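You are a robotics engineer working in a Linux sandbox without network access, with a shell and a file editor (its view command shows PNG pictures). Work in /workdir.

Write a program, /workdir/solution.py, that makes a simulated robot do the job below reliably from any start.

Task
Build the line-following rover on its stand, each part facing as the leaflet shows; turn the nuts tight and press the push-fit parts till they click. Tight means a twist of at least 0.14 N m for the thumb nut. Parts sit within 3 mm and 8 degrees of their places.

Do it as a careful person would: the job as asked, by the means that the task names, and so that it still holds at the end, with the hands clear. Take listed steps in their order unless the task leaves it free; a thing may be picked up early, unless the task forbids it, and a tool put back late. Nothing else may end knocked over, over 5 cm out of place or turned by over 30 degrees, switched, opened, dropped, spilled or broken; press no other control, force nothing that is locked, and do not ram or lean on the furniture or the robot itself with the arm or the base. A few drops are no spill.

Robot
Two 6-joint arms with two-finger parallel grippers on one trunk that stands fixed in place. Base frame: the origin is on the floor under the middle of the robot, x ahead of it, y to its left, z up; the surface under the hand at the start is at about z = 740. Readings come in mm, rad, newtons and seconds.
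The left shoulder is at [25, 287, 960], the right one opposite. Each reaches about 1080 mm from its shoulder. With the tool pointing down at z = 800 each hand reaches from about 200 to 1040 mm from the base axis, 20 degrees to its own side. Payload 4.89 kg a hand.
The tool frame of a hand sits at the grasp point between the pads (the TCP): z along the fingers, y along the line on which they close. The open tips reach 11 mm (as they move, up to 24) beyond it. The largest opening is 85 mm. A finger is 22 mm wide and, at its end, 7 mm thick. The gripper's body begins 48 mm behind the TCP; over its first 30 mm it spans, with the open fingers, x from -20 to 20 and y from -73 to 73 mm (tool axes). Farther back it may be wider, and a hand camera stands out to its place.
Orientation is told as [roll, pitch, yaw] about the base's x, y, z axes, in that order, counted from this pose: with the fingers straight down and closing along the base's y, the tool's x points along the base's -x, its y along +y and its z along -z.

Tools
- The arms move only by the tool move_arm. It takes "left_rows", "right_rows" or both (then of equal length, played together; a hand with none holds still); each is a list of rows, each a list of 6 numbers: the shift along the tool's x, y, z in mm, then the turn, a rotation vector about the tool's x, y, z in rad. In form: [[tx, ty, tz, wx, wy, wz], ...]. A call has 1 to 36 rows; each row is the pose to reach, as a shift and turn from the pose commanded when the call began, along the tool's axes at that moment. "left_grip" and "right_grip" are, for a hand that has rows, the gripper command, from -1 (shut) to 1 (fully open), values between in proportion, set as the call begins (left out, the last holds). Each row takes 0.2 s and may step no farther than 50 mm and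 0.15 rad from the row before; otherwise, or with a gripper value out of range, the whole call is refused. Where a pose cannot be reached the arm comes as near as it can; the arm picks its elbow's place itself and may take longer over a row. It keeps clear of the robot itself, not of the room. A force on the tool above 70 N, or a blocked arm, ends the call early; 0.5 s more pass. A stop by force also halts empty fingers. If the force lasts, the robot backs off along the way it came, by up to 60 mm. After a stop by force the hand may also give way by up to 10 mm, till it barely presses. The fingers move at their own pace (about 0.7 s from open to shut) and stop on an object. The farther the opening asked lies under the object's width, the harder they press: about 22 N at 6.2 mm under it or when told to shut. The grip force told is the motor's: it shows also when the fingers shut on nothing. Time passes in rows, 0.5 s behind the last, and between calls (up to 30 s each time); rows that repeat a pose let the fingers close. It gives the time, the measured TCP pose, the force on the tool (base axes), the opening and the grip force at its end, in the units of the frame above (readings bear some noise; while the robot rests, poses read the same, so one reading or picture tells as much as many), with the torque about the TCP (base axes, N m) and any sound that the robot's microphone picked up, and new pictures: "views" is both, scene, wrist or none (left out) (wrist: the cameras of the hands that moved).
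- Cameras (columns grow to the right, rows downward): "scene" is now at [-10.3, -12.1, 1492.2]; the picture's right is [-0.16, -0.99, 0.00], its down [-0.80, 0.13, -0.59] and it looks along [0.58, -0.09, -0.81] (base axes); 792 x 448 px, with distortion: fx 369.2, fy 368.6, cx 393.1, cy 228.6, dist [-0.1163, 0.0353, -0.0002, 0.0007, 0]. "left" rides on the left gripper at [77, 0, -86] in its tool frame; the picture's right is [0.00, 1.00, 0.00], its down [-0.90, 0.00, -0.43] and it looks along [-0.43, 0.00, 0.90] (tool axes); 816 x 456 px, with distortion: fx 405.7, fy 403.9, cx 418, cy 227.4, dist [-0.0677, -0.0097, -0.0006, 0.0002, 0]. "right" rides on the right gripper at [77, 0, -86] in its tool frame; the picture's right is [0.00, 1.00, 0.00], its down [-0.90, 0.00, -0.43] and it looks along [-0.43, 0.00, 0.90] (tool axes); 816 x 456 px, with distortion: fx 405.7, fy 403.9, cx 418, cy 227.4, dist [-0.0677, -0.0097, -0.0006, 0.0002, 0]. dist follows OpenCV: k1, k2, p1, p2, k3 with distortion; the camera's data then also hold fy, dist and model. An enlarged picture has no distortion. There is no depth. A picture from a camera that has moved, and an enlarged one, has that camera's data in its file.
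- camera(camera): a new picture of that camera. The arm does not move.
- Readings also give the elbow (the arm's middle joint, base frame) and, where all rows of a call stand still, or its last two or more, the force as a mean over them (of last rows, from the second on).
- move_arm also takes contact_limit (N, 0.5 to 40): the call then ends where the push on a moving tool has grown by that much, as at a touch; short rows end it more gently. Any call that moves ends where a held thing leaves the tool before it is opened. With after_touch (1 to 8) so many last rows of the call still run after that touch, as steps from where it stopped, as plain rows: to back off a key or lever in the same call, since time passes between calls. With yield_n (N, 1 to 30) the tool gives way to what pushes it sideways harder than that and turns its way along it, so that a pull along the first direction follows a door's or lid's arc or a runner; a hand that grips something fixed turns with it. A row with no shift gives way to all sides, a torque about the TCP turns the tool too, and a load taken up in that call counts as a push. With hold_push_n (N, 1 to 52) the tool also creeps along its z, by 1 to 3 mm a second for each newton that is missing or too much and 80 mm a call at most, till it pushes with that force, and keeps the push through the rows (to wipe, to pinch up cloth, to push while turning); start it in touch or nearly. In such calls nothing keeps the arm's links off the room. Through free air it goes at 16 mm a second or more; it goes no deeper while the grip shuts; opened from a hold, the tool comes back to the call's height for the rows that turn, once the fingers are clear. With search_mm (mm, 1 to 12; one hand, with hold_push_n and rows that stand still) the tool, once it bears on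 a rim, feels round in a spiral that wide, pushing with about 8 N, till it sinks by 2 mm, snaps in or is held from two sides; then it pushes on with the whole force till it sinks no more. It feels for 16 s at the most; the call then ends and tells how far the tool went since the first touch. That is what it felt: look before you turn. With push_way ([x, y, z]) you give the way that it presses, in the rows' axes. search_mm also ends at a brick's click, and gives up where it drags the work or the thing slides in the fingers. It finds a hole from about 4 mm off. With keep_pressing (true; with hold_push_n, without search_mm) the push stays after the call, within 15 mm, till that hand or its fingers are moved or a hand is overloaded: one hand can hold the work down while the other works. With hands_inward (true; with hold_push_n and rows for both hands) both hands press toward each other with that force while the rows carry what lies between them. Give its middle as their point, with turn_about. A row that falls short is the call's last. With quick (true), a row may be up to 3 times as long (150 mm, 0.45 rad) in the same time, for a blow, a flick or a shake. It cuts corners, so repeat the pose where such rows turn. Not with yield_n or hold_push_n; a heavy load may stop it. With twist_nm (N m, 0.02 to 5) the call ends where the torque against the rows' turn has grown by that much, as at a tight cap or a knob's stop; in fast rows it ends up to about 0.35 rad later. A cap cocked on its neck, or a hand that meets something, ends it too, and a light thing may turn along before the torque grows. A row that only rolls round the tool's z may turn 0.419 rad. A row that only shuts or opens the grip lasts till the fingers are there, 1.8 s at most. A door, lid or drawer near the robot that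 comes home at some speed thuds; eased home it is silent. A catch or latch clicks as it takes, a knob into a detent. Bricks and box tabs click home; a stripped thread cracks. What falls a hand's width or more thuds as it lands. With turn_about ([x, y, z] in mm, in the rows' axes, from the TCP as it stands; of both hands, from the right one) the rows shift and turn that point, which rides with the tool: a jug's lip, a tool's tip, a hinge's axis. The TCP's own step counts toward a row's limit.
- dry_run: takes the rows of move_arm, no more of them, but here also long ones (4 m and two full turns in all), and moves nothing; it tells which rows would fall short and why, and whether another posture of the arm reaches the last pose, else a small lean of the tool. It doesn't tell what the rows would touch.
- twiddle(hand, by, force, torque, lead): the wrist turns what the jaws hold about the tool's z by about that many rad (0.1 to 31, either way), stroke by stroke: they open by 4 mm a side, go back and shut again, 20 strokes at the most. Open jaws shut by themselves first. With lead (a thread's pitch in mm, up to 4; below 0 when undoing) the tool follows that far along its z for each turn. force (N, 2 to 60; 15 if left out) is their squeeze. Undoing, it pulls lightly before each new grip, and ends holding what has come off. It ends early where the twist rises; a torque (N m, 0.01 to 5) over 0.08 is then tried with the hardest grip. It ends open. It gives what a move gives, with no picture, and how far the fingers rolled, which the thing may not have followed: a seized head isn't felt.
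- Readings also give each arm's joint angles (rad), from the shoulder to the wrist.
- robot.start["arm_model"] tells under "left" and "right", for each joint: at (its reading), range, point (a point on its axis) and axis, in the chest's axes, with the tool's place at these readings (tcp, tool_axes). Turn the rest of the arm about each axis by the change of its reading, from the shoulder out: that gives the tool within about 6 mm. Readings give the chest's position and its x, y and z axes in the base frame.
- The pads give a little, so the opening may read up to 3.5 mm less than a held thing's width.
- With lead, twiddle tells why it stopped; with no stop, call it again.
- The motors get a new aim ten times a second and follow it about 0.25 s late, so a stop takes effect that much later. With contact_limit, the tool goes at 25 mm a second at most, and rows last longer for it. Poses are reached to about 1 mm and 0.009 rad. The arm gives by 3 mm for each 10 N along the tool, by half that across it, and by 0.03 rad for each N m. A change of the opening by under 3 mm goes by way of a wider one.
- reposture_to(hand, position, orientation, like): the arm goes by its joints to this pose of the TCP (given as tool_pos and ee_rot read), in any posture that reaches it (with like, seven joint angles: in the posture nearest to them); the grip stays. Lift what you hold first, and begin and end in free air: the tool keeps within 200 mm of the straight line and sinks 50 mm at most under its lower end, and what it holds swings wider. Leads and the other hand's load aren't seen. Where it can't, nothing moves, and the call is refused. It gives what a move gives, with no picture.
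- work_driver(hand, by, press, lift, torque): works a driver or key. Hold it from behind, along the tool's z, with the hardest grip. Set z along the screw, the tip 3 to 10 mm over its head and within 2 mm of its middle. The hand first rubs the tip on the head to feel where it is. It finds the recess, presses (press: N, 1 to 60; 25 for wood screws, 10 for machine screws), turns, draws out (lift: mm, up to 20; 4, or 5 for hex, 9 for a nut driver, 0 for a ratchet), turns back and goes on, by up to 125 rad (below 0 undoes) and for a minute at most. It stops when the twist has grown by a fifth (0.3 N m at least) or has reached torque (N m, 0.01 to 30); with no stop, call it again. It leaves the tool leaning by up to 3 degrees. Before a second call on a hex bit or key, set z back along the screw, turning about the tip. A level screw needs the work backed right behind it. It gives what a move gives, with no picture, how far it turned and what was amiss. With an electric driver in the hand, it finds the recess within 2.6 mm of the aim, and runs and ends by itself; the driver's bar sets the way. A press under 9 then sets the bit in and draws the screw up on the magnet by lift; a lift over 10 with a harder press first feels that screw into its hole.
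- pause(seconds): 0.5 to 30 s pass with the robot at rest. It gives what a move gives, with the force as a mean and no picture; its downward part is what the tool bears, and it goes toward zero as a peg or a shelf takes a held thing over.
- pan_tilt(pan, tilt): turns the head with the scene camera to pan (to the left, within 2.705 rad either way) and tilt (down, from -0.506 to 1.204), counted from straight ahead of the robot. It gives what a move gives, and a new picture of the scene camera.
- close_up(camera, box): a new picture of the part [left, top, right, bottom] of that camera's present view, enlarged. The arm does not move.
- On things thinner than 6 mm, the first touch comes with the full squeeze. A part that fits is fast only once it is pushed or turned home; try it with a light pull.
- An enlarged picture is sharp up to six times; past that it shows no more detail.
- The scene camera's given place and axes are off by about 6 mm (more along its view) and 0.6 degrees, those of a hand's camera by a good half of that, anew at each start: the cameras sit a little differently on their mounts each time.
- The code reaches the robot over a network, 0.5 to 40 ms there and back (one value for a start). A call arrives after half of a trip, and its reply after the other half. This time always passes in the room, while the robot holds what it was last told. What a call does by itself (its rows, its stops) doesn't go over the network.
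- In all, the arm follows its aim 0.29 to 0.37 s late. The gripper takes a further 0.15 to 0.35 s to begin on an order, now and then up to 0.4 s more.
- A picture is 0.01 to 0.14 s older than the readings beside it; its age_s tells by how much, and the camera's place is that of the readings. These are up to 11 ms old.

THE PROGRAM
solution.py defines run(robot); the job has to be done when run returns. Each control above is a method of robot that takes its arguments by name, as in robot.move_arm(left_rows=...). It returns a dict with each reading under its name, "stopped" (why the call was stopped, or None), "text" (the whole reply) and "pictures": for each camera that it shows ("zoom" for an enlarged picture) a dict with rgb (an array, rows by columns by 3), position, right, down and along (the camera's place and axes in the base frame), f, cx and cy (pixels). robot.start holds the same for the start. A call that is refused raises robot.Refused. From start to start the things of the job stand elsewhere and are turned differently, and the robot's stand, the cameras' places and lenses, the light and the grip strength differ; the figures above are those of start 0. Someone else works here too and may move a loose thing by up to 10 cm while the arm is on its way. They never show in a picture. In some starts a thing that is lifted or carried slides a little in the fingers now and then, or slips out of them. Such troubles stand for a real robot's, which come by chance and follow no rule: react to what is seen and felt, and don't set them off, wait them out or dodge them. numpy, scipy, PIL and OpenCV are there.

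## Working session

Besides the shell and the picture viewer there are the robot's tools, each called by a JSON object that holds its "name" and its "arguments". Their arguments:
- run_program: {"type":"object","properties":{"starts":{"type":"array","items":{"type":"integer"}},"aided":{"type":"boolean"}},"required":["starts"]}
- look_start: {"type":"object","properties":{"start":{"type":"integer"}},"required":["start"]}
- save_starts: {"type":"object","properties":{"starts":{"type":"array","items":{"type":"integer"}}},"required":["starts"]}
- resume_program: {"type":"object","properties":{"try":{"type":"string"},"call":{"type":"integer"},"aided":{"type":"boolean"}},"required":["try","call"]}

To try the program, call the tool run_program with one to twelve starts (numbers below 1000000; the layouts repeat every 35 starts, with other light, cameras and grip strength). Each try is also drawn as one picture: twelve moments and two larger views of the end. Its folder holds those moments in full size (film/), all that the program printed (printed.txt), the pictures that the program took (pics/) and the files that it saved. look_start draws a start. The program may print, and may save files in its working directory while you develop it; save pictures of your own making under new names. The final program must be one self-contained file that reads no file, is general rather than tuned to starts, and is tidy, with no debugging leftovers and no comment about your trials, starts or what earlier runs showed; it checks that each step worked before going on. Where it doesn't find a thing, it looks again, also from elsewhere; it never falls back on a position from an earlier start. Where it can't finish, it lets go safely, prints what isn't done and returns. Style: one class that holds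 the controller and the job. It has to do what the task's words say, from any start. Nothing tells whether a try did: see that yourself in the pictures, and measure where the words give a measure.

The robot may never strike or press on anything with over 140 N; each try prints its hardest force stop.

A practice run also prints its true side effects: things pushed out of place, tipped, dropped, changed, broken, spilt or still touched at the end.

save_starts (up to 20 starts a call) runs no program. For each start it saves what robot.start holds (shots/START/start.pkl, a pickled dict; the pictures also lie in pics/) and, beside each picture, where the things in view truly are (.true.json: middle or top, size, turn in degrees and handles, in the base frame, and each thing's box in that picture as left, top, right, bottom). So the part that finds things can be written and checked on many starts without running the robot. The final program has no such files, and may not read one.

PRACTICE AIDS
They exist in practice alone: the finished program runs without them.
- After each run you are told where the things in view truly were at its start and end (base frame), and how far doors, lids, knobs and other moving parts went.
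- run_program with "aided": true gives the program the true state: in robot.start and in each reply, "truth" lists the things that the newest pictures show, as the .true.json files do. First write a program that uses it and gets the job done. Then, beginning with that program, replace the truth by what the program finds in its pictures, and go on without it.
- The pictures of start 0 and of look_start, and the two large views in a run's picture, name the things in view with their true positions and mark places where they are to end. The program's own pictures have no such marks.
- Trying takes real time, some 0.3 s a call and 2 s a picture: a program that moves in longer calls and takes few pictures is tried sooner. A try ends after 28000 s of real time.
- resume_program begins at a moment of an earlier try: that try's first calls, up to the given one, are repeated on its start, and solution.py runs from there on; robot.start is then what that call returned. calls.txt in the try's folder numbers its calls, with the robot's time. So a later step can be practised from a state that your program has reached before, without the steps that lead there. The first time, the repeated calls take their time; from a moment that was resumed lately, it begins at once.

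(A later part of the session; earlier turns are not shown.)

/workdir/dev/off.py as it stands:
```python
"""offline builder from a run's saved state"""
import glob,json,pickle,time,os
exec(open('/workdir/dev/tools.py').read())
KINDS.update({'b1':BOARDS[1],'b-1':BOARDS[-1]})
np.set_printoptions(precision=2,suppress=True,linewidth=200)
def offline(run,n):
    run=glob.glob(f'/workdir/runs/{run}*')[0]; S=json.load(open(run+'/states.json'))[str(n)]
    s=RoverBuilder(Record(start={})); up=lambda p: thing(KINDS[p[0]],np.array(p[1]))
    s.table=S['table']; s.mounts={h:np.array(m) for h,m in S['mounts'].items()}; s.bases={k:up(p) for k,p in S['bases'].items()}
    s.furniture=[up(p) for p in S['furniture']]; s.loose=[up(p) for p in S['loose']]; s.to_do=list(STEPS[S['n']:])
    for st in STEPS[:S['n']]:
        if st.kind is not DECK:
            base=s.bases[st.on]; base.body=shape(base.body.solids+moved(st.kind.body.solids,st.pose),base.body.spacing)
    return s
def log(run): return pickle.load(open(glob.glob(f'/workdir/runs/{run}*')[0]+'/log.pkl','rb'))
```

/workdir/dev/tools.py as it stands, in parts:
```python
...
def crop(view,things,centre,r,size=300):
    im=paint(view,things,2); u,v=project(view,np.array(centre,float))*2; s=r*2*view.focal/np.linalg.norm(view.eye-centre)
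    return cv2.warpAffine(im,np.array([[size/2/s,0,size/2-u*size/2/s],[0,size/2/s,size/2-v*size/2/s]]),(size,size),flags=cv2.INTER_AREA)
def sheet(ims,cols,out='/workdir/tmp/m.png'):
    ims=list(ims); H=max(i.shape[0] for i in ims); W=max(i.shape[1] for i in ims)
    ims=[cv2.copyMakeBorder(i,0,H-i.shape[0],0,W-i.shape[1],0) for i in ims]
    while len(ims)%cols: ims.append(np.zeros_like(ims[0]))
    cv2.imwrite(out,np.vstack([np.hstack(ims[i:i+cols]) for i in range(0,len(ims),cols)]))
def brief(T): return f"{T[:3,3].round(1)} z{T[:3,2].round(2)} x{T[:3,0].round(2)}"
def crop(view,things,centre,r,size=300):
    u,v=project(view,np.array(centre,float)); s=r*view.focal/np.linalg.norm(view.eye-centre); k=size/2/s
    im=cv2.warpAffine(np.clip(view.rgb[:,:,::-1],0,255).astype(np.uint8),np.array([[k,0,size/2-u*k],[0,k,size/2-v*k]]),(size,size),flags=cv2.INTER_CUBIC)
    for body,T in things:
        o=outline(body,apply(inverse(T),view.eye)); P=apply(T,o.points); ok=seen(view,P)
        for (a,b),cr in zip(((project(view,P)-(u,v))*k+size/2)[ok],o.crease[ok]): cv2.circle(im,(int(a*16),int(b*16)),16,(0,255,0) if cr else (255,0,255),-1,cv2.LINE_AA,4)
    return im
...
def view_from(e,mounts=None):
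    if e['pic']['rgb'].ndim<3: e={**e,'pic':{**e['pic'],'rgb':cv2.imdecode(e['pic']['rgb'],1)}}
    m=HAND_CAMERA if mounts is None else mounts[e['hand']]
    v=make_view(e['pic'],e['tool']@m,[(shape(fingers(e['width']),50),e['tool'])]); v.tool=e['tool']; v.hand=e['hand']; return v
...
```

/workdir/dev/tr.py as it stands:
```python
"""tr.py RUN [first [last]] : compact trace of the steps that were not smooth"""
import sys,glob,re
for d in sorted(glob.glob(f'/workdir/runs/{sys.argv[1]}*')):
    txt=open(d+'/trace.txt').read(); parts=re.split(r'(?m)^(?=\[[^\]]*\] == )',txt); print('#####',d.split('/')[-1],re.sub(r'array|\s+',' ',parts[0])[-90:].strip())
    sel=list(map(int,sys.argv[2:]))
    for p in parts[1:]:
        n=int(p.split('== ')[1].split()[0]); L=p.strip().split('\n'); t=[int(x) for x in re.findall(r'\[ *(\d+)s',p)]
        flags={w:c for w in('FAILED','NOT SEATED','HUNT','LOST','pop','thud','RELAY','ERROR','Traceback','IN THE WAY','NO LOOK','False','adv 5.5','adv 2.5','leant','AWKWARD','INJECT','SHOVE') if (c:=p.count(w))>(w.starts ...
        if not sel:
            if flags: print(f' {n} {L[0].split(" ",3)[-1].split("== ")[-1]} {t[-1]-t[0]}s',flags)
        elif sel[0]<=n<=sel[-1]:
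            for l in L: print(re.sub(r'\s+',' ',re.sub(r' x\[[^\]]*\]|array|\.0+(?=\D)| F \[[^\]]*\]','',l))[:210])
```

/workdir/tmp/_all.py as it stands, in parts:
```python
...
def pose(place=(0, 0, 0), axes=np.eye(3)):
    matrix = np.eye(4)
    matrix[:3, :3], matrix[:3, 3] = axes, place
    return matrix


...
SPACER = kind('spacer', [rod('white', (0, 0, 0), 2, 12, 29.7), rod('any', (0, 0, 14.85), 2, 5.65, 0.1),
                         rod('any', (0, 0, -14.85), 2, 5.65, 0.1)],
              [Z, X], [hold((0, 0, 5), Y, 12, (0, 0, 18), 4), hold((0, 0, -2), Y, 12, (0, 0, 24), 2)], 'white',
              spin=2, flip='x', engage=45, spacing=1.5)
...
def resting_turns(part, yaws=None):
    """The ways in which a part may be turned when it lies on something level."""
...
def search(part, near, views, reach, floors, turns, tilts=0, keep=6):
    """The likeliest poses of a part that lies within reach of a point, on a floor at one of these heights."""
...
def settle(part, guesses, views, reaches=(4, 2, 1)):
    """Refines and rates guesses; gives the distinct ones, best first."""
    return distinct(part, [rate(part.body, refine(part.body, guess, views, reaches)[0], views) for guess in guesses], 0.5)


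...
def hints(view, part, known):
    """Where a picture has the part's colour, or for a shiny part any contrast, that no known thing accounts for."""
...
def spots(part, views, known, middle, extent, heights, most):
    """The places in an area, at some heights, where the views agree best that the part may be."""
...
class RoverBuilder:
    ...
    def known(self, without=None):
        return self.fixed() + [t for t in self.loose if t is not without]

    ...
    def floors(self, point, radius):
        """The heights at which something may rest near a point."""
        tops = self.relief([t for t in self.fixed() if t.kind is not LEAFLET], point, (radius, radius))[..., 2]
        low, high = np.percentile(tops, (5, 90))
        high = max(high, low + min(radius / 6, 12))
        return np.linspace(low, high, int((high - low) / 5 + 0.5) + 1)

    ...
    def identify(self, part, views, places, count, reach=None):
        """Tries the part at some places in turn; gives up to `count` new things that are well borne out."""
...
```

```bash
cd /workdir && python dev/tr.py 026_start6 16 16 | cut -c1-230 | head -30; python dev/tr.py 026_start10 8 8 | cut -c1-230 | head -30
```

```text
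##### 026_start6 .41, 0.04])), ('right',  ([ 0.5 , -0.23, -5.16, -0.37, 0.19, -0.11]))] missing {} weak []
[3299s c1377] == 16 thumb nut
[3318s c1384] locate thumb nut True [ 535.2 -505.1 747.2] z[0. 0.01 1. ] moved [0.19 0.04] views [271, 272] share 0.57 TRUE rover wheel d[128 375 36] tilt 90
[3321s c1384] plan right w 21 open 34 cost 0 take z [-0. -0.01 -1. ] goal [ 606.9 -109.7 838.6] z[ 0. 0. -1.] spare 168
[3333s c1395] take w 20.7 [ 0.22 0. 0.65 -0.09 -0.32 -0.08] view 273
[3339s c1398] INJECT thumb nut [ 604.1 -127.3 832. ] z[-0. -0.01 1. ] rel [ 20. -67. 59.]
[3341s c1400] TRAVEL FAILED right [ 607. -110.1 858.3] z[-0. 0.01 -1. ] from [ 603.3 -129.1 887. ] z[ 0. 0.01 -1. ]
[3342s c1401] LOST thumb nut [ 603.3 -128.6 860.9] z[-0. -0.01 1. ]
[3363s c1409] HUNT thumb nut [ 603.28 -128.56 860.94] missing 0 [('[ 561.1 -176.5 754.3] z[-0.01 -0.03 -1. ]', np.float64(0.53), 'TRUE long spacer d[-29 72 33] tilt 0')]
[3379s c1414] locate thumb nut True [ 561. -176.3 754. ] z[-0. 0. -1.] moved [0.34 0.03] views [277, 278] share 0.72 TRUE long spacer d[-29 72 33] tilt 0
[3379s c1414] plan NONE
[3379s c1414] plan NONE
[3387s c1414] RELAY right w 21 open 34 cost 0.9 take z [-0.28 0.65 -0.71] goal [494. 97.5 773.8] z[ 0.71 -0. -0.71] spare 93
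[3396s c1418] . {'contact_limit': 5} d [ 569.8 -197.6 784.8] w 34.6 ['touch']
[3396s c1419] TAKE FAILED w 34 False view 279
[3421s c1427] locate thumb nut True [ 561. -176.1 754.6] z[ 0.01 -0. -1. ] moved [0.6 0.02] views [280, 281, 282] share 0.44 TRUE long spacer d[-29 72 32] tilt 0
[3421s c1427] plan NONE
[3421s c1427] plan NONE
[3424s c1427] RELAY right w 21 open 34 cost 0.9 take z [-0.06 0.7 -0.71] goal [494. 97.5 773.8] z[ 0.71 -0. -0.71] spare 65
[3434s c1433] take w 20.5 [ 0.07 0. -0.02 -0.26 -0.12 0.35] view 283
[3446s c1437] . {'contact_limit': 3} d [494.8 96.5 773.1] w 20.5 ['touch']
[3448s c1439] put down thumb nut [514.7 96.4 760.2] z[ 1. -0. -0.]
[3464s c1446] locate thumb nut True [514.5 95.3 757.8] z[ 1. 0. -0.] moved [2.56 0. ] views [284, 285] share 0.47 TRUE long spacer d[ 17 -111 29] tilt 0
[3464s c1446] plan NONE
[3464s c1446] plan NONE
[3467s c1446] RELAY left w 21 open 34 cost 0.2 take z [-0.71 -0. -0.71] goal [527.3 181.5 776.1] z[ 0.71 0. -0.71] spare 178
[3481s c1457] take w 20.3 [-0.66 0. 0.29 0.2 0.12 -0.03] view 286
[3488s c1460] . {'contact_limit': 3} d [525.9 180.8 773. ] w 20.3 ['touch']
[3490s c1462] put down thumb nut [543.3 180.8 754.8] z[-0. 0. 1.]
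[3500s c1467] locate thumb nut True [543.2 180.4 754.6] z[0. 0.03 1. ] moved [0.42 0.03] views [287, 288] share 0.66 TRUE long spacer d[ -11 -196 32] tilt 0
##### 026_start10 0.29, -0.07])), ('right',  ([-2.96, 4.34, 2.96, -0.29, 0.03, -0.47]))] missing {} weak []
[1338s c507] == 8 spacer
[1352s c513] locate spacer True [451.2 74.5 754.8] z[ 0.02 -0.01 1. ] moved [0.13 0.02] views [104, 105] share 0.44 TRUE long spacer d[0 0 0] tilt 0
[1355s c513] plan left w 12 open 25 cost 0 take z [-0.02 0.01 -1. ] goal [581.2 33.5 812.6] z[-0. -0. -1.] spare 206
[1368s c524] take w 11.7 [-0.46 0. -0.49 0.17 -0.24 0.05] view 106
[1374s c527] INJECT spacer [581.9 33.4 840.8] z[-0. 0. 1.] rel [-52. 44. 69.]
[1376s c529] TRAVEL FAILED left [581.4 33.2 865.1] z[-0. -0.01 -1. ] from [581.4 33.4 896.5] z[-0. -0.01 -1. ]
[1377s c530] LOST spacer [581.3 33.7 871.6] z[-0. 0. 1.]
[1408s c537] HUNT spacer [581.32 33.69 871.61] missing 0 [('[ 522.9 -129.6 762.7] z[0.16 0.2 0.97]', np.float64(0.28), 'TRUE thumb nut d[-11 -97 -9] tilt 0')]
[1447s c548] locate spacer False [ 507.1 -118.9 744.8] z[-1. -0.02 0.02] moved [26.13 1.43] views [110, 111, 112] share -0.13 TRUE line sensor d[45 83 37] tilt 0
[1535s c590] HUNT spacer [ 507.13 -118.86 744.77] missing 0 [('[503. 491.7 756.4] z[-0.14 -0.84 -0.53]', np.float64(0.6), 'TRUE long spacer d[ 70 -155 7] tilt 0')]
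[1548s c596] locate spacer True [500.5 488.1 751.5] z[ 0.07 -1. 0.01] moved [6.53 0.61] views [132, 133] share 0.23 TRUE long spacer d[ 72 -151 11] tilt 0
[1551s c596] plan left w 12 open 25 cost 0.8 take z [ 0.06 -0.87 -0.49] goal [587.6 22.5 814.2] z[-0.25 0.43 -0.87] spare 101
[1558s c599] TAKE FAILED w 25.6 False view 134
[1576s c608] locate spacer False [499.1 492.3 751. ] z[ 0.07 -1. -0.02] moved [4.47 0.03] views [135, 136, 137] share 0.06 TRUE long spacer d[ 74 -155 12] tilt 0
[1619s c615] HUNT spacer [499.15 492.29 750.96] missing 0 [('[586.5 490.9 755.5] z[-0.21 -0.95 0.24]', np.float64(0.36), 'TRUE long spacer d[ -13 -154 7] tilt 0')]
[1645s c622] locate spacer False [584.6 488.6 757.2] z[-0.08 -0.98 -0.17] moved [3.41 0.44] views [141, 142, 143] share -0 TRUE long spacer d[ -12 -152 6] tilt 0
[1679s c630] HUNT spacer [584.64 488.56 757.19] missing 0 [('[705.2 592.9 744.9] z[-0.98 0.07 -0.19]', np.float64(0.37), 'TRUE long spacer d[-132 -256 18] tilt 0')]
[1701s c637] locate spacer False [695.9 602.5 743.3] z[ 0.03 -1. -0.08] moved [13.45 1.49] views [147, 148, 149] share -0.06 TRUE long spacer d[-123 -266 20] tilt 0
[1816s c678] HUNT spacer [695.91 602.53 743.34] missing 0 [('[671.9 496.5 757.6] z[-0.13 -0.78 -0.61]', np.float64(0.26), 'TRUE long spacer d[ -99 -159 5] tilt 0')]
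[1851s c687] locate spacer False [667.8 484.5 750. ] z[-0.15 -0.87 -0.46] moved [14.75 0.17] views [169, 170, 171] share -0.06 TRUE long spacer d[ -95 -148 13] tilt 0
[1884s c694] HUNT spacer [667.81 484.53 749.97] missing 0 [('[494.7 489.1 756.9] z[ 0.06 -1. -0.01]', np.float64(0.58), 'TRUE long spacer d[ 78 -152 6] tilt 0')]
[1899s c699] locate spacer True [501.2 488.2 751. ] z[ 0.07 -1. 0.02] moved [8.91 0.03] views [175, 176] share 0.25 TRUE long spacer d[ 72 -151 12] tilt 0
[1903s c699] plan left w 12 open 25 cost 0.8 take z [ 0.06 -0.87 -0.49] goal [587.6 22.5 814.2] z[-0.25 0.43 -0.87] spare 101
[1908s c702] TAKE FAILED w 25 False view 177
[1929s c711] locate spacer False [499.2 492. 751.1] z[ 0.07 -1. -0.04] moved [4.38 0.05] views [178, 179, 180] share 0.06 TRUE long spacer d[ 74 -155 12] tilt 0
[1974s c718] HUNT spacer [499.22 492.05 751.14] missing 0 [('[676.3 489.8 757.3] z[-0.13 -0.99 -0.03]', np.float64(0.31), 'TRUE long spacer d[-103 -153 6] tilt 0')]
[1997s c725] locate spacer False [670.5 490.4 756.8] z[-0. -1. 0.01] moved [5.85 0.13] views [184, 185, 186] share 0.03 TRUE long spacer d[ -97 -153 6] tilt 0
[2014s c732] HUNT spacer [670.49 490.38 756.82] missing 0 [('[495.1 490.2 758.5] z[ 0.02 -0.99 -0.13]', np.float64(0.4), 'TRUE long spacer d[ 78 -153 4] tilt 0')]
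[2035s c740] locate spacer False [499.2 492.3 750.7] z[ 0.05 -0.99 -0.14] moved [9.08 0.02] views [190, 191, 192] share -0.01 TRUE long spacer d[ 74 -155 12] tilt 0
```

```bash
cd /workdir && cat > tmp/v1.py <<'E'
exec(open('/workdir/dev/off.py').read())
ims=[]
for run,n,idx,ph,true in (('026_start16',11,(155,156,157,174,175),(600.9,438.1,752.2),(713,25,746)),('026_start10',8,(107,108,109,132,133),(500.5,488.1,751.5),(568,35,787))):
    D=log(run); s=offline(run,n); L=D['log']
    for i in idx:
        v=view_from(L[i],s.mounts); b=s.bases['chassis']
        ims.append(crop(v,[],np.array(ph if i>idx[2] else true,float),60,380))
sheet(ims,5)
E
python tmp/v1.py; python dev/tr.py 026_start6 16 16 | cut -c1-230 | sed -n 30,50p
```

```text
[3500s c1467] locate thumb nut True [543.2 180.4 754.6] z[0. 0.03 1. ] moved [0.42 0.03] views [287, 288] share 0.66 TRUE long spacer d[ -11 -196 32] tilt 0
[3503s c1467] plan left w 21 open 34 cost 0 take z [-0. -0.03 -1. ] goal [ 606.9 -109.7 838.6] z[ 0. 0. -1.] spare 224
[3512s c1477] take w 20.9 [-0.3 0. -0.89 0.23 -0.06 -0.14] view 289
[3517s c1479] . {} d [585.5 -5.6 858.8] w 0.3 ['stopped in row 19 (left hand): the held thing left the tool; the commanded pose is now the measured one']
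[3517s c1479] TRAVEL FAILED left [ 606.7 -109.5 856.7] z[ 0. 0. -1.] from [585.5 -5.6 858.8] z[-0. -0.01 -1. ]
[3518s c1480] LOST thumb nut [585.8 -6.1 834.3] z[0. 0.02 1. ]
[3627s c1523] HUNT thumb nut [585.77 -6.05 834.28] missing 0 [('[535.4 445.3 755.9] z[-0.98 0.07 0.19]', np.float64(0.21), 'TRUE rover wheel d[ 128 -436 27] tilt 90')]
[3658s c1532] locate thumb nut False [534.6 442.5 753.2] z[-0.96 0.1 0.26] moved [3.95 0.09] views [309, 310, 311] share -0.08 TRUE rover wheel d[ 128 -433 30] tilt 90
[3760s c1573] HUNT thumb nut [534.57 442.49 753.2 ] missing 0 [('[ 805.7 -666.7 755. ] z[-0.08 -0.76 0.64]', np.float64(0.2), 'TRUE rover wheel d[-143 537 28] tilt 90')]
[3784s c1581] locate thumb nut False [ 823.6 -664.8 756.2] z[0.16 0.99 0. ] moved [18.02 2.44] views [331, 332, 333] share -0.16 TRUE rover wheel d[-161 535 27] tilt 90
[3919s c1622] HUNT thumb nut [ 823.57 -664.78 756.23] missing 0 [('[540.1 2.7 798.9] z[-0.01 -0.97 0.26]', np.float64(0.21), 'TRUE long spacer d[ -8 -19 -12] tilt 0')]
[3958s c1630] locate thumb nut False [536.8 -15.5 781.2] z[-0.03 -0.93 0.38] moved [25.64 0.13] views [353, 354, 355] share -0.13 TRUE long spacer d[-5 -1 6] tilt 0
[4154s c1709] HUNT thumb nut [536.75 -15.46 781.19] missing 0 [('[543.2 450.4 747.4] z[ 0.85 -0.03 0.52]', np.float64(0.33), 'TRUE rover wheel d[ 120 -441 36] tilt 90')]
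[4176s c1718] locate thumb nut False [543.5 445. 751.3] z[ 0.98 -0.07 -0.17] moved [6.66 0.71] views [391, 392, 393] share -0.17 TRUE rover wheel d[ 120 -436 32] tilt 90
[4331s c1793] HUNT thumb nut [543.46 445.01 751.33] missing 0 [('[630.7 452.4 752.7] z[0.7 0.28 0.65]', np.float64(0.21), 'TRUE rover wheel d[ 32 -443 30] tilt 90')]
[4353s c1802] locate thumb nut False [619.7 454.6 751.5] z[-0.24 0.97 -0.08] moved [11.29 1.52] views [429, 430, 431] share -0.16 TRUE rover wheel d[ 43 -446 31] tilt 90
[4376s c1809] HUNT thumb nut [619.7 454.58 751.52] missing 0 [('[620.3 435. 761.8] z[-0.44 -0.11 0.89]', np.float64(0.31), 'TRUE rover wheel d[ 43 -426 21] tilt 90')]
[4395s c1816] locate thumb nut False [620. 452. 754.1] z[ 0.07 0.91 -0.42] moved [18.67 2.1 ] views [435, 436, 437] share -0.12 TRUE rover wheel d[ 43 -443 29] tilt 90
[4418s c1823] HUNT thumb nut [620.03 451.99 754.08] missing 0 [('[619.5 434.6 761.6] z[ 0.49 -0.04 0.87]', np.float64(0.29), 'TRUE rover wheel d[ 44 -426 21] tilt 90')]
[4440s c1830] locate thumb nut False [624.9 446.1 749.5] z[ 0.92 -0.03 0.38] moved [17.56 0.66] views [441, 442, 443] share -0.14 TRUE rover wheel d[ 38 -437 34] tilt 90
[4440s c1830] STEP FAILED
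```

View /workdir/tmp/m.png

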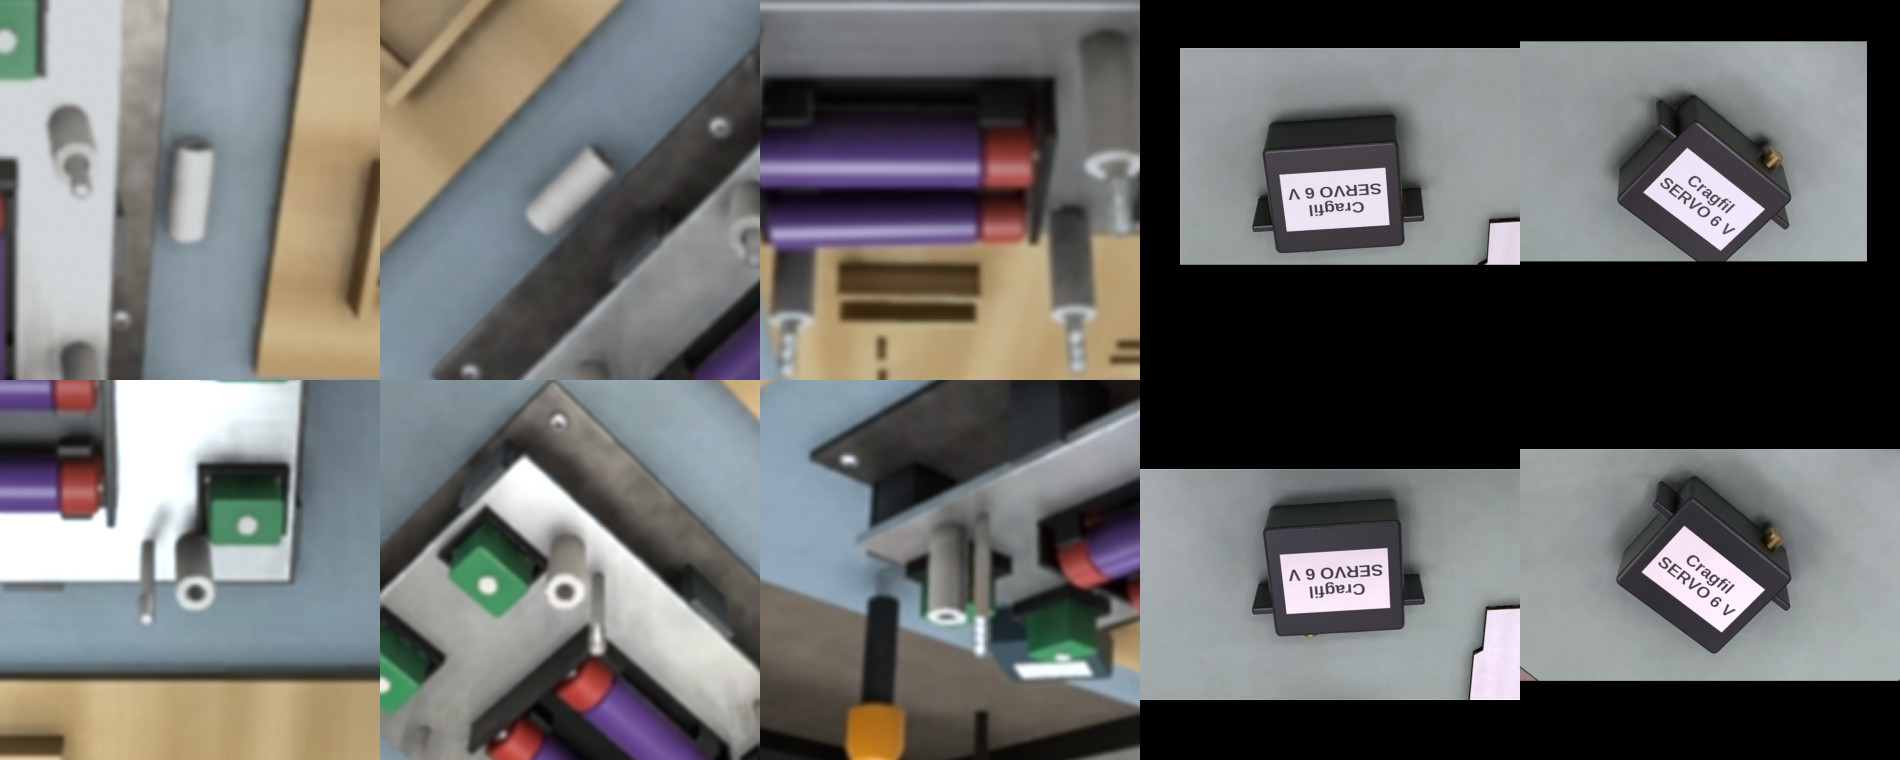

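```bash
cd /workdir && cat > tmp/v1.py <<'E'
exec(open('/workdir/dev/off.py').read())
ims=[]
D=log('026_start6'); s=offline('026_start6',16); L=D['log']
for i in (290,291,292):
    v=view_from(L[i],s.mounts); ims.append(cv2.resize(np.clip(v.rgb[:,:,::-1],0,255).astype(np.uint8),None,fx=0.8,fy=0.8))
for run,n,idx,true in (('026_start16',11,(155,156,157),(713,25,746)),('026_start10',8,(107,108,109),(568,35,787))):
    D=log(run); s=offline(run,n); L=D['log']
    s.loose=[t for t in s.loose if not(t.kind is SPACER and np.linalg.norm(t.pose[:3,3]-((593.8,214.2,762.2) if n==11 else (451.2,74.5,754.8)))<10)]
    vs=[view_from(L[i],s.mounts) for i in idx]
    near=L[idx[0]]['point']
    P=spots(SPACER,vs,s.known(),near,(170,170),s.table+np.array([12,32]),10); print(np.round(P))
    for v in vs:
        h=hints(v,SPACER,s.known()); im=np.clip(v.rgb[:,:,::-1],0,255).astype(np.uint8)//2; im[...,2]=np.maximum(im[...,2],(h[...,0]*255).astype(np.uint8))
        ims.append(cv2.resize(im,None,fx=0.8,fy=0.8))
    t=time.time(); f=s.identify(SPACER,vs,[np.array(true,float)],1); print([(brief(x.pose),x.share) for x in f],time.time()-t)
    g=search(SPACER,np.array(true,float),vs,16,s.floors(np.array(true,float),16),resting_turns(SPACER),tilts=1,keep=3)
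    print([(brief(x.pose),round(x.share,2),round(x.total)) for x in settle(SPACER,g,vs)])
sheet(ims,3)
E
python tmp/v1.py
```

```text
[[ 571.   58.  752.]
 [ 583. -180.  752.]
 [ 716.   25.  752.]
 [ 776.   60.  752.]
 [ 601.   10.  772.]
 [ 601. -165.  772.]
 [ 781. -202.  772.]
 [ 693.   23.  772.]
 [ 796. -210.  752.]
 [ 871.   68.  752.]]
[] 1.0080618858337402
[('[711.3  25.3 751. ] z[-1.   -0.02 -0.03] x[-0.02 -0.3   0.95]', np.float64(0.08), 37), ('[710.5  23.6 754.6] z[ 0.25 -0.15  0.96] x[ 0.97  0.03 -0.24]', np.float64(-0.05), -21), ('[714.6  25.4 753. ] z[-0.4   0.09  0.91] x[0.92 0.05 0.4 ]', np.float64(-0.12), -38)]
[[ 689.  114.  752.]
 [ 509. -136.  752.]
 [ 484.  111.  752.]
 [ 539. -136.  752.]
 [ 686. -134.  752.]
 [ 559. -109.  772.]
 [ 524. -111.  772.]
 [ 476. -136.  772.]
 [ 609. -136.  752.]
 [ 654.  146.  752.]]
[('[566.7  34.5 787.1] z[0.01 0.01 1.  ] x[ 0.99 -0.1  -0.01]', np.float64(0.4261068335061581))] 1.055884838104248
[('[566.7  34.5 787.1] z[0.01 0.   1.  ] x[ 0.99 -0.1  -0.01]', np.float64(0.43), 173), ('[551.7  36.2 779.9] z[-1.    0.   -0.04] x[-0.04  0.01  1.  ]', np.float64(0.26), 116), ('[566.8  31.  791.6] z[ 0.03 -0.92  0.39] x[0.   0.39 0.92]', np.float64(0.03), 43)]
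```

View /workdir/tmp/m.png

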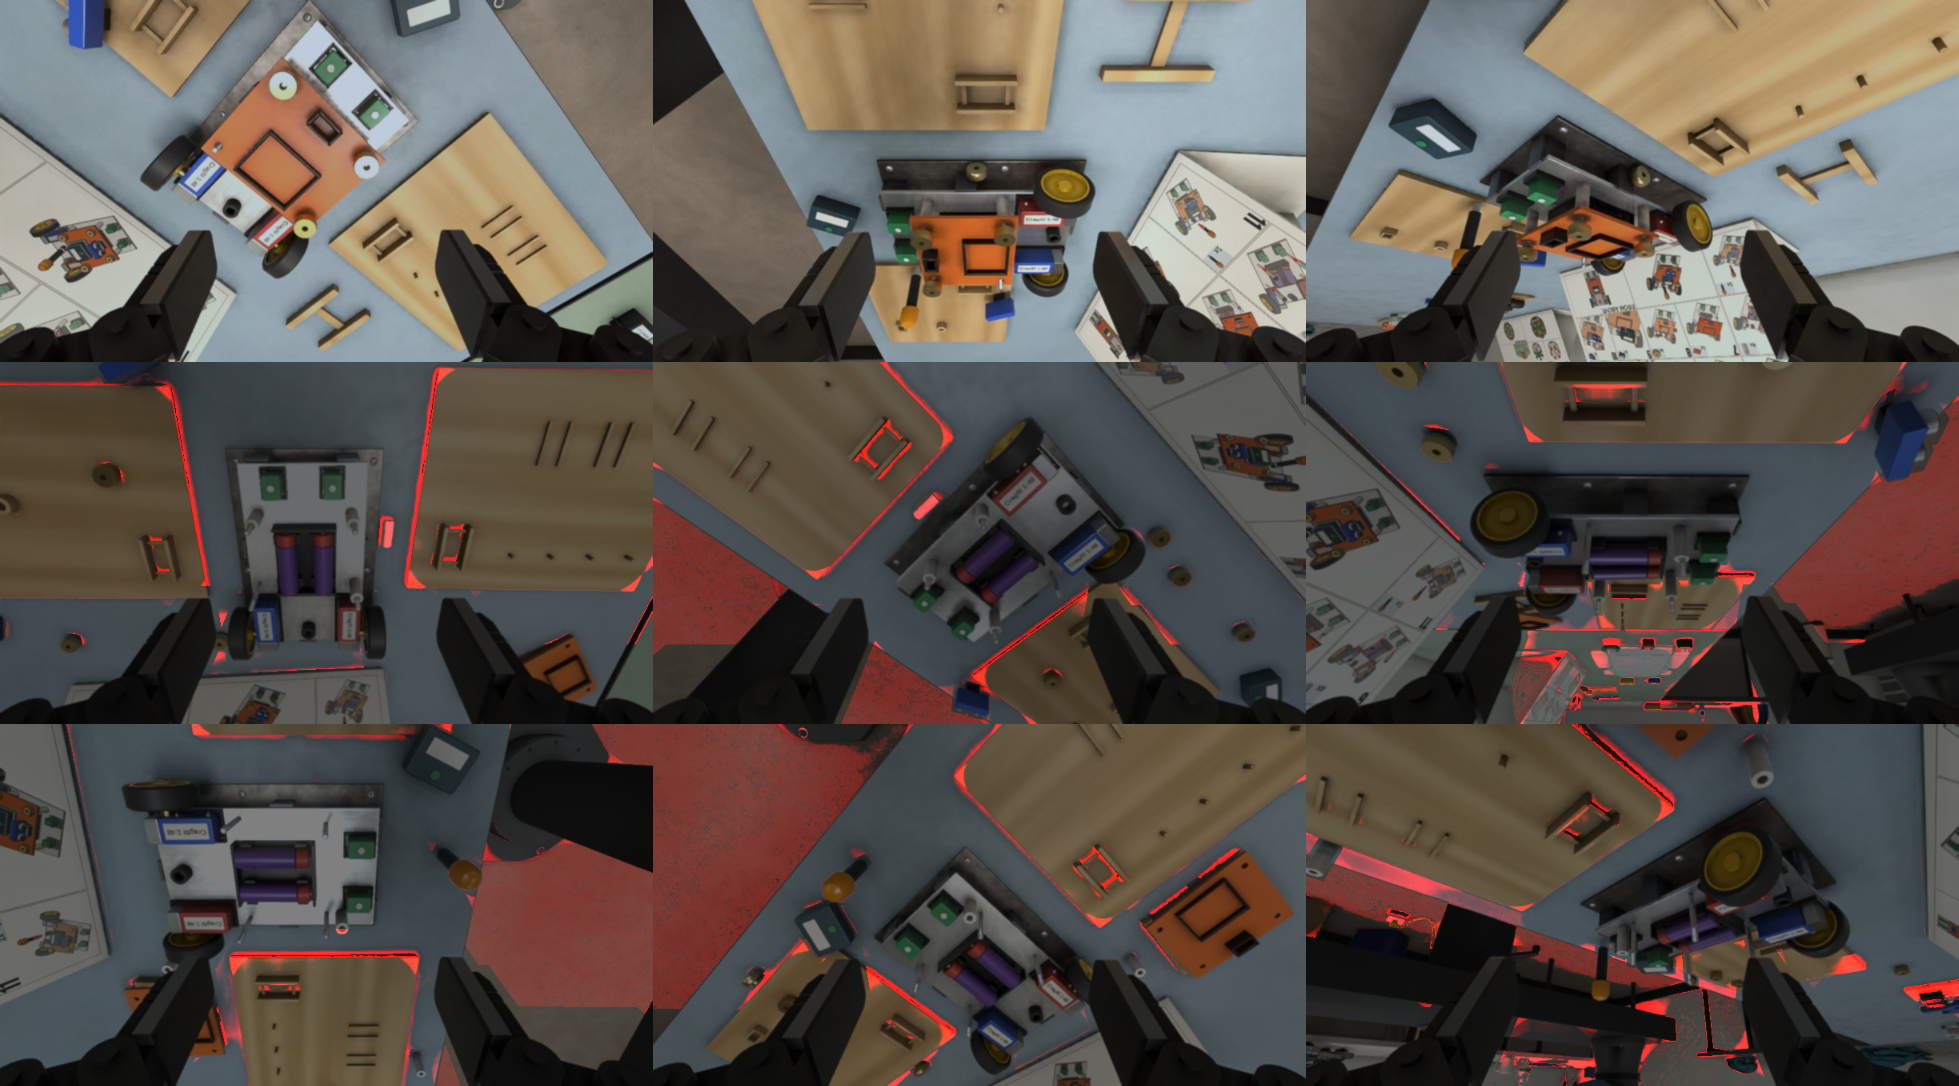

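```bash
cd /workdir && python dev/tr.py 026_start0 18 18 | cut -c1-200 | head -48; grep -n -B4 "70 N\|force on the tool\|above 70\|blocked" runs/026_start0/trace.txt runs/026_start12/trace.txt | cut -c1-260 | head -30
```

```text
##### 026_start0 18, -0.13, -0.05, -0.14, 0.09, 0.04]))] missing {} weak [('thumb nut', np.float64(0.32))]
[3518s c1369] == 18 sonar
[3520s c1370] . {} d [ 495.3 -435.8 875.2] w 85.1 ['stops so far: 1, the hardest at 70 N']
[3524s c1373] . {} d [ 465. -449.8 876.8] w 85.1 ['stops so far: 1, the hardest at 70 N']
[3532s c1374] locate sonar True [ 481.9 -448. 764.7] z[-0. -0.01 1. ] moved [0.95 0.01] views [287, 288] share 0.71 TRUE long spacer d[ 50 395 22] tilt 0
[3535s c1374] plan right w 44 open 57 cost 0 take z [ 0. 0.01 -1. ] goal [534.2 -8.7 849.8] z[-0. 0. -1.] spare 108
[3538s c1375] . {} d [ 481.2 -448. 838.5] w 57.3 ['stops so far: 1, the hardest at 70 N']
[3540s c1377] . {} d [ 482.1 -448.2 814.8] w 57.3 ['stops so far: 1, the hardest at 70 N']
[3541s c1378] . {'contact_limit': 5} d [ 482.5 -448.1 784.2] w 57.3 ['stops so far: 1, the hardest at 70 N']
[3542s c1379] . {'contact_limit': 6} d [ 481.5 -448.3 783.3] w 57.3 ['stops so far: 1, the hardest at 70 N']
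[3543s c1380] . {} d [ 481.5 -448.3 783.4] w 42.8 ['stops so far: 1, the hardest at 70 N']
[3543s c1380] take w 42.8 [-0.32 0. -0.06 -0.01 -0.12 -0.3 ] view 289
[3544s c1381] . {'contact_limit': 12} d [ 481.3 -448.3 808.6] w 42.8 ['stops so far: 1, the hardest at 70 N']
[3549s c1383] . {} d [531.1 -27.9 870.8] w 42.8 ['stops so far: 1, the hardest at 70 N']
[3550s c1384] . {} d [534.4 -8.6 869.3] w 52.2 ['stops so far: 1, the hardest at 70 N']
[3550s c1384] INJECT sonar [534.6 -8.5 850.6] z[ 0. -0.01 1. ] rel [-50. -0. 79.]
[3551s c1385] . {} d [534. -8.6 899.2] w 85 ['stops so far: 1, the hardest at 70 N']
[3552s c1386] . {} d [534. -8.6 899.1] w 0 ['stops so far: 1, the hardest at 70 N']
[3552s c1386] TRAVEL FAILED right [533.9 -8.8 869.7] z[-0. 0. -1.] from [534. -8.6 899.1] z[-0. 0. -1.]
[3553s c1387] . {} d [533.6 -8.6 924.6] w 0 ['stops so far: 1, the hardest at 70 N']
[3553s c1387] LOST sonar [534.2 -8.5 880.4] z[ 0. -0.01 1. ]
[3554s c1388] . {} d [465.3 -9. 970.5] w 84.9 ['stops so far: 1, the hardest at 70 N']
[3558s c1390] . {} d [584. 40.1 970.5] w 84.9 ['stops so far: 1, the hardest at 70 N']
[3563s c1393] . {} d [ 533.2 -189.6 893.9] w 84.9 ['stops so far: 1, the hardest at 70 N']
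[3591s c1395] . {} d [ 479.6 -501.7 1079.7] w 84.9 ['stops so far: 1, the hardest at 70 N']
[3593s c1396] . {} d [789.3 341.3 943.8] w 85.3 ['stops so far: 1, the hardest at 70 N']
[3595s c1398] . {} d [787.2 132.4 944.7] w 85.3 ['stops so far: 1, the hardest at 70 N']
[3598s c1400] . {} d [737. 130. 951.1] w 85.3 ['stops so far: 1, the hardest at 70 N']
[3600s c1402] . {} d [739.9 343.8 952.5] w 85.3 ['stops so far: 1, the hardest at 70 N']
[3602s c1404] . {} d [611.3 339.9 951.7] w 85.3 ['stops so far: 1, the hardest at 70 N']
[3604s c1406] . {} d [608.3 141.1 952.8] w 85.3 ['stops so far: 1, the hardest at 70 N']
[3607s c1408] . {} d [487. 130.5 951.6] w 85.3 ['stops so far: 1, the hardest at 70 N']
[3609s c1410] . {} d [486.2 342.8 951.1] w 85.3 ['stops so far: 1, the hardest at 70 N']
[3612s c1412] . {} d [ 481.4 500.3 1079. ] w 85.3 ['stops so far: 1, the hardest at 70 N']
[3614s c1413] . {} d [ 788.9 -358.4 943.6] w 84.9 ['stops so far: 1, the hardest at 70 N']
[3617s c1415] . {} d [ 788.8 -147.6 941.5] w 84.9 ['stops so far: 1, the hardest at 70 N']
[3619s c1417] . {} d [ 736. -149.5 951.9] w 84.9 ['stops so far: 1, the hardest at 70 N']
[3622s c1419] . {} d [ 737.8 -357.3 950.2] w 84.9 ['stops so far: 1, the hardest at 70 N']
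[3625s c1421] . {} d [ 612.2 -357.7 950.2] w 84.9 ['stops so far: 1, the hardest at 70 N']
[3627s c1423] . {} d [ 610.6 -149.1 951.6] w 84.9 ['stops so far: 1, the hardest at 70 N']
[3630s c1425] . {} d [ 486.3 -148.2 950.2] w 84.9 ['stops so far: 1, the hardest at 70 N']
[3633s c1427] . {} d [ 486.1 -358.3 952.2] w 84.9 ['stops so far: 1, the hardest at 70 N']
[3741s c1429] . {} d [ 480.3 -500.3 1079.7] w 84.9 ['stops so far: 1, the hardest at 70 N']
[3742s c1430] . {} d [730.3 342.5 916.8] w 85.3 ['stops so far: 1, the hardest at 70 N']
[3745s c1432] . {} d [731.1 130.8 916.4] w 85.3 ['stops so far: 1, the hardest at 70 N']
[3747s c1434] . {} d [606.6 132.5 916.5] w 85.3 ['stops so far: 1, the hardest at 70 N']
[3750s c1436] . {} d [605.9 340.8 915.6] w 85.3 ['stops so far: 1, the hardest at 70 N']
[3752s c1438] . {} d [482.7 342.6 917. ] w 85.3 ['stops so far: 1, the hardest at 70 N']
runs/026_start0/trace.txt-235-[2222s c893]  plan  right w 21 open 34 cost 1.4 take z [-0.02  0.02 -1.  ] goal [532.  -53.6 841. ] z[ 0. -0. -1.] x[ 0.  1. -0.] spare 57
runs/026_start0/trace.txt-236-[2231s c900]  TAKE FAILED w 33.9 False view 176
runs/026_start0/trace.txt-237-[2245s c905]  locate thumb nut True [ 414.6 -303.7  745.9] z[0.01 0.01 1.  ] x[ 0.98 -0.2  -0.01] moved [5.73 0.03] views [177, 178] share 0.61 TRUE thumb nut d[142 -53   8] tilt 0
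runs/026_start0/trace.txt-238-[2250s c905]  plan  right w 21 open 34 cost 1.4 take z [-0.01 -0.01 -1.  ] goal [532.  -53.6 841. ] z[ 0. -0. -1.] x[ 0.  1. -0.] spare 58
runs/026_start0/trace.txt:239:[2258s c912]    . {} d [ 414.3 -302.9  776.8] F [0.9, 0.7, 1.0] w 0.1 ['stops so far: 1, the hardest at 70 N', 'stopped in row 1 (right hand): the force on the tool passed its limit at 70 N (the readings are from after the stop); 
runs/026_start0/trace.txt:240:[2259s c913]    . {} d [ 414.3 -303.   776.8] F [-0.6, 1.0, -0.4] w 34.0 ['stops so far: 1, the hardest at 70 N']
runs/026_start0/trace.txt:241:[2260s c914]    . {} d [ 413.6 -302.   831.7] F [0.0, 0.2, -0.8] w 34.0 ['stops so far: 1, the hardest at 70 N']
runs/026_start0/trace.txt-242-[2260s c914]  TAKE FAILED w 34.0 False view 179
runs/026_start0/trace.txt:243:[2261s c915]    . {} d [ 402.5 -316.7  858.4] F [0.2, 0.3, -0.1] w 84.8 ['stops so far: 1, the hardest at 70 N']
runs/026_start0/trace.txt:244:[2266s c918]    . {} d [ 414.9 -285.3  858.6] F [0.0, 0.0, 0.7] w 84.8 ['stops so far: 1, the hardest at 70 N']
runs/026_start0/trace.txt-245-[2270s c919]  locate thumb nut True [ 420.2 -309.6  746.1] z[-0.   -0.02  1.  ] x[1.   0.06 0.  ] moved [8.13 0.03] views [180, 181] share 0.63 TRUE thumb nut d[141 -47   8] tilt 0
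runs/026_start0/trace.txt-246-[2273s c919]  plan  right w 21 open 34 cost 0.5 take z [ 0.    0.02 -1.  ] goal [532.  -53.6 839.5] z[ 0. -0. -1.] x[ 0.  1. -0.] spare 56
runs/026_start0/trace.txt:247:[2277s c920]    . {} d [ 419.4 -311.7  827.4] F [-0.4, -0.4, -0.1] w 34.0 ['stops so far: 1, the hardest at 70 N']
runs/026_start0/trace.txt:248:[2280s c922]    . {} d [ 419.9 -309.9  805.8] F [-0.6, 1.1, -0.5] w 34.0 ['stops so far: 1, the hardest at 70 N']
runs/026_start0/trace.txt:249:[2281s c923]    . {'contact_limit': 5} d [ 420.1 -310.3  773.3] F [-0.2, -0.5, 0.0] w 34.0 ['stops so far: 1, the hardest at 70 N']
runs/026_start0/trace.txt:250:[2282s c924]    . {'contact_limit': 6} d [ 420.6 -309.2  773.1] F [-0.4, -0.6, 0.6] w 34.0 ['stops so far: 1, the hardest at 70 N']
runs/026_start0/trace.txt:251:[2283s c925]    . {'contact_limit': 6} d [ 420.2 -310.1  773.3] F [0.4, 0.1, 0.0] w 34.0 ['stops so far: 1, the hardest at 70 N']
runs/026_start0/trace.txt:252:[2283s c926]    . {'contact_limit': 6} d [ 419.4 -310.1  772.4] F [-0.6, -0.5, -0.2] w 34.0 ['stops so far: 1, the hardest at 70 N']
runs/026_start0/trace.txt:253:[2284s c927]    . {'contact_limit': 6} d [ 420.2 -310.2  773.1] F [-0.2, 0.4, -0.2] w 34.0 ['stops so far: 1, the hardest at 70 N']
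runs/026_start0/trace.txt:254:[2285s c928]    . {'contact_limit': 6} d [ 420.4 -309.2  773.2] F [-1.8, 1.2, 0.1] w 34.0 ['stops so far: 1, the hardest at 70 N']
runs/026_start0/trace.txt:255:[2286s c929]    . {} d [ 420.3 -309.1  773.2] F [-0.2, 0.6, -0.1] w 20.5 ['stops so far: 1, the hardest at 70 N']
runs/026_start0/trace.txt-256-[2286s c929]  take w 20.5 [-0.34  0.    0.12 -0.12  0.37 -0.3 ] view 182
runs/026_start0/trace.txt:257:[2288s c930]    . {'contact_limit': 12} d [ 419.4 -308.8  798.3] F [-0.2, -0.2, -0.4] w 20.5 ['stops so far: 1, the hardest at 70 N']
runs/026_start0/trace.txt:258:[2292s c931]    . {} d [ 507.4 -107.7  858.9] F [-0.1, -0.8, 0.0] w 20.5 ['stops so far: 1, the hardest at 70 N']
runs/026_start0/trace.txt:259:[2294s c932]    . {} d [532.3 -53.4 858.7] F [-0.1, -0.5, 0.0] w 29.4 ['stops so far: 1, the hardest at 70 N']
runs/026_start0/trace.txt-260-[2294s c932]   INJECT thumb nut [532.2 -54.  831.7] z[0. 0. 1.] x[ 0. -1.  0.] rel [-53. -44.  59.]
runs/026_start0/trace.txt:261:[2295s c933]    . {} d [532.5 -53.4 888.9] F [0.7, 1.6, -0.4] w 85.1 ['stops so far: 1, the hardest at 70 N']
runs/026_start0/trace.txt:262:[2296s c934]    . {} d [532.5 -53.4 888.9] F [0.2, -0.5, -0.2] w 0.0 ['stops so far: 1, the hardest at 70 N']
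runs/026_start0/trace.txt-263-[2296s c934]   TRAVEL FAILED right [532.  -53.  858.6] z[ 0.   -0.01 -1.  ] x[ 0.01  1.   -0.01] from [532.5 -53.4 888.9] z[-0.   -0.01 -1.  ] x[ 0.    1.   -0.01]
runs/026_start0/trace.txt:264:[2297s c935]    . {} d [532.3 -53.4 914.1] F [0.2, -0.2, 0.5] w 0.0 ['stops so far: 1, the hardest at 70 N']
```

```bash
cd /workdir && python dev/tr.py 026 | awk '/#####/{print $2; next} {split($0,a,"s {"); n=split(a[1],b," "); if (b[n]+0>260) print}' | cut -c1-200
```

```text
026_start0
 0 0 red motor 300s {'FAILED': 2, 'HUNT': 2, 'LOST': 2, 'RELAY': 3, 'INJECT': 1}
 6 6 line sensor 284s {'FAILED': 2, 'HUNT': 2, 'LOST': 2, 'RELAY': 2, 'INJECT': 1}
 14 14 thumb nut 561s {'FAILED': 4, 'HUNT': 2, 'LOST': 1, 'RELAY': 3, 'False': 4, 'INJECT': 1}
 17 17 controller 347s {'FAILED': 1, 'HUNT': 1, 'LOST': 1, 'RELAY': 1, 'INJECT': 1}
 18 18 sonar 727s {'FAILED': 2, 'HUNT': 2, 'LOST': 1, 'INJECT': 1}
026_start10
 1 1 blue motor 278s {'FAILED': 1, 'HUNT': 1, 'LOST': 1, 'RELAY': 4, 'INJECT': 1}
 8 8 spacer 775s {'FAILED': 5, 'HUNT': 9, 'LOST': 1, 'False': 11, 'INJECT': 1}
 11 11 spacer 620s {'FAILED': 3, 'HUNT': 7, 'LOST': 1, 'RELAY': 1, 'False': 8, 'INJECT': 1}
026_start12
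 7 7 line sensor 282s {'FAILED': 2, 'HUNT': 2, 'LOST': 1, 'thud': 1, 'RELAY': 2, 'False': 2, 'INJECT': 1}
 13 13 thumb nut 375s {'FAILED': 1, 'HUNT': 2, 'LOST': 1, 'False': 1, 'INJECT': 1}
026_start13
 17 17 controller 305s {'FAILED': 1, 'HUNT': 1, 'LOST': 1, 'thud': 1, 'RELAY': 2}
026_start15
 5 5 cell 272s {'FAILED': 1, 'HUNT': 1, 'LOST': 1, 'RELAY': 2, 'AWKWARD': 1, 'INJECT': 1}
 8 8 spacer 884s {'RELAY': 20, 'SHOVE': 2}
 16 16 thumb nut 374s {'FAILED': 2, 'HUNT': 2, 'LOST': 2, 'RELAY': 4, 'AWKWARD': 1, 'INJECT': 1}
026_start16
 8 8 spacer 300s {'FAILED': 1, 'HUNT': 1, 'LOST': 1, 'RELAY': 3, 'INJECT': 1}
 11 11 spacer 379s {'FAILED': 13, 'HUNT': 1, 'LOST': 1, 'False': 11, 'INJECT': 1}
 12 12 deck 345s {'FAILED': 1, 'HUNT': 1, 'LOST': 1, 'INJECT': 1}
026_start18
 6 6 line sensor 261s {'FAILED': 1, 'HUNT': 1, 'LOST': 1, 'RELAY': 4, 'INJECT': 1}
 15 15 thumb nut 282s {'HUNT': 1, 'RELAY': 2, 'False': 1}
026_start19
 1 1 blue motor 664s {'FAILED': 2, 'HUNT': 2, 'LOST': 1, 'thud': 1, 'INJECT': 1}
 3 3 wheel 1330s {'FAILED': 2, 'NOT SEATED': 4, 'HUNT': 6, 'LOST': 1, 'RELAY': 4, 'False': 3, 'INJECT': 1}
026_start3
 0 0 red motor 501s {'FAILED': 1, 'HUNT': 1, 'LOST': 1, 'RELAY': 8, 'INJECT': 1}
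 3 3 wheel 1243s {'FAILED': 3, 'NOT SEATED': 6, 'HUNT': 2, 'LOST': 1, 'pop': 1, 'RELAY': 3, 'False': 1, 'INJECT': 1}
 4 4 cell 1433s {'FAILED': 2, 'NOT SEATED': 2, 'HUNT': 5, 'LOST': 1, 'RELAY': 5, 'False': 5, 'adv 5.5': 3, 'AWKWARD': 1, 'INJECT': 1}
 6 6 line sensor 1094s {'FAILED': 2, 'NOT SEATED': 1, 'HUNT': 10, 'LOST': 1, 'thud': 1, 'False': 10, 'INJECT': 1}
 7 7 line sensor 1145s {'FAILED': 1, 'NOT SEATED': 1, 'HUNT': 11, 'False': 11}
 8 8 spacer 351s {'FAILED': 11, 'NOT SEATED': 1, 'HUNT': 2, 'RELAY': 8, 'False': 11}
 9 9 spacer 262s {'FAILED': 3, 'NOT SEATED': 1, 'HUNT': 1, 'RELAY': 4, 'ERROR': 1, 'False': 3, 'SHOVE': 1}
 12 12 deck 698s {'FAILED': 2, 'NOT SEATED': 10, 'HUNT': 2, 'LOST': 1, 'False': 1, 'adv 5.5': 11, 'INJECT': 1}
026_start6
 0 0 red motor 323s {'FAILED': 1, 'HUNT': 1, 'LOST': 1, 'RELAY': 2, 'INJECT': 1}
 14 14 thumb nut 396s {'FAILED': 3, 'HUNT': 3, 'LOST': 3, 'RELAY': 5, 'INJECT': 1}
 15 15 thumb nut 441s {'FAILED': 3, 'HUNT': 3, 'LOST': 3, 'thud': 1, 'RELAY': 6, 'INJECT': 1}
 16 16 thumb nut 1141s {'FAILED': 4, 'HUNT': 8, 'LOST': 2, 'RELAY': 3, 'False': 8, 'INJECT': 1}
 19 19 mast 271s {'FAILED': 1, 'HUNT': 1, 'LOST': 1, 'INJECT': 1}
```

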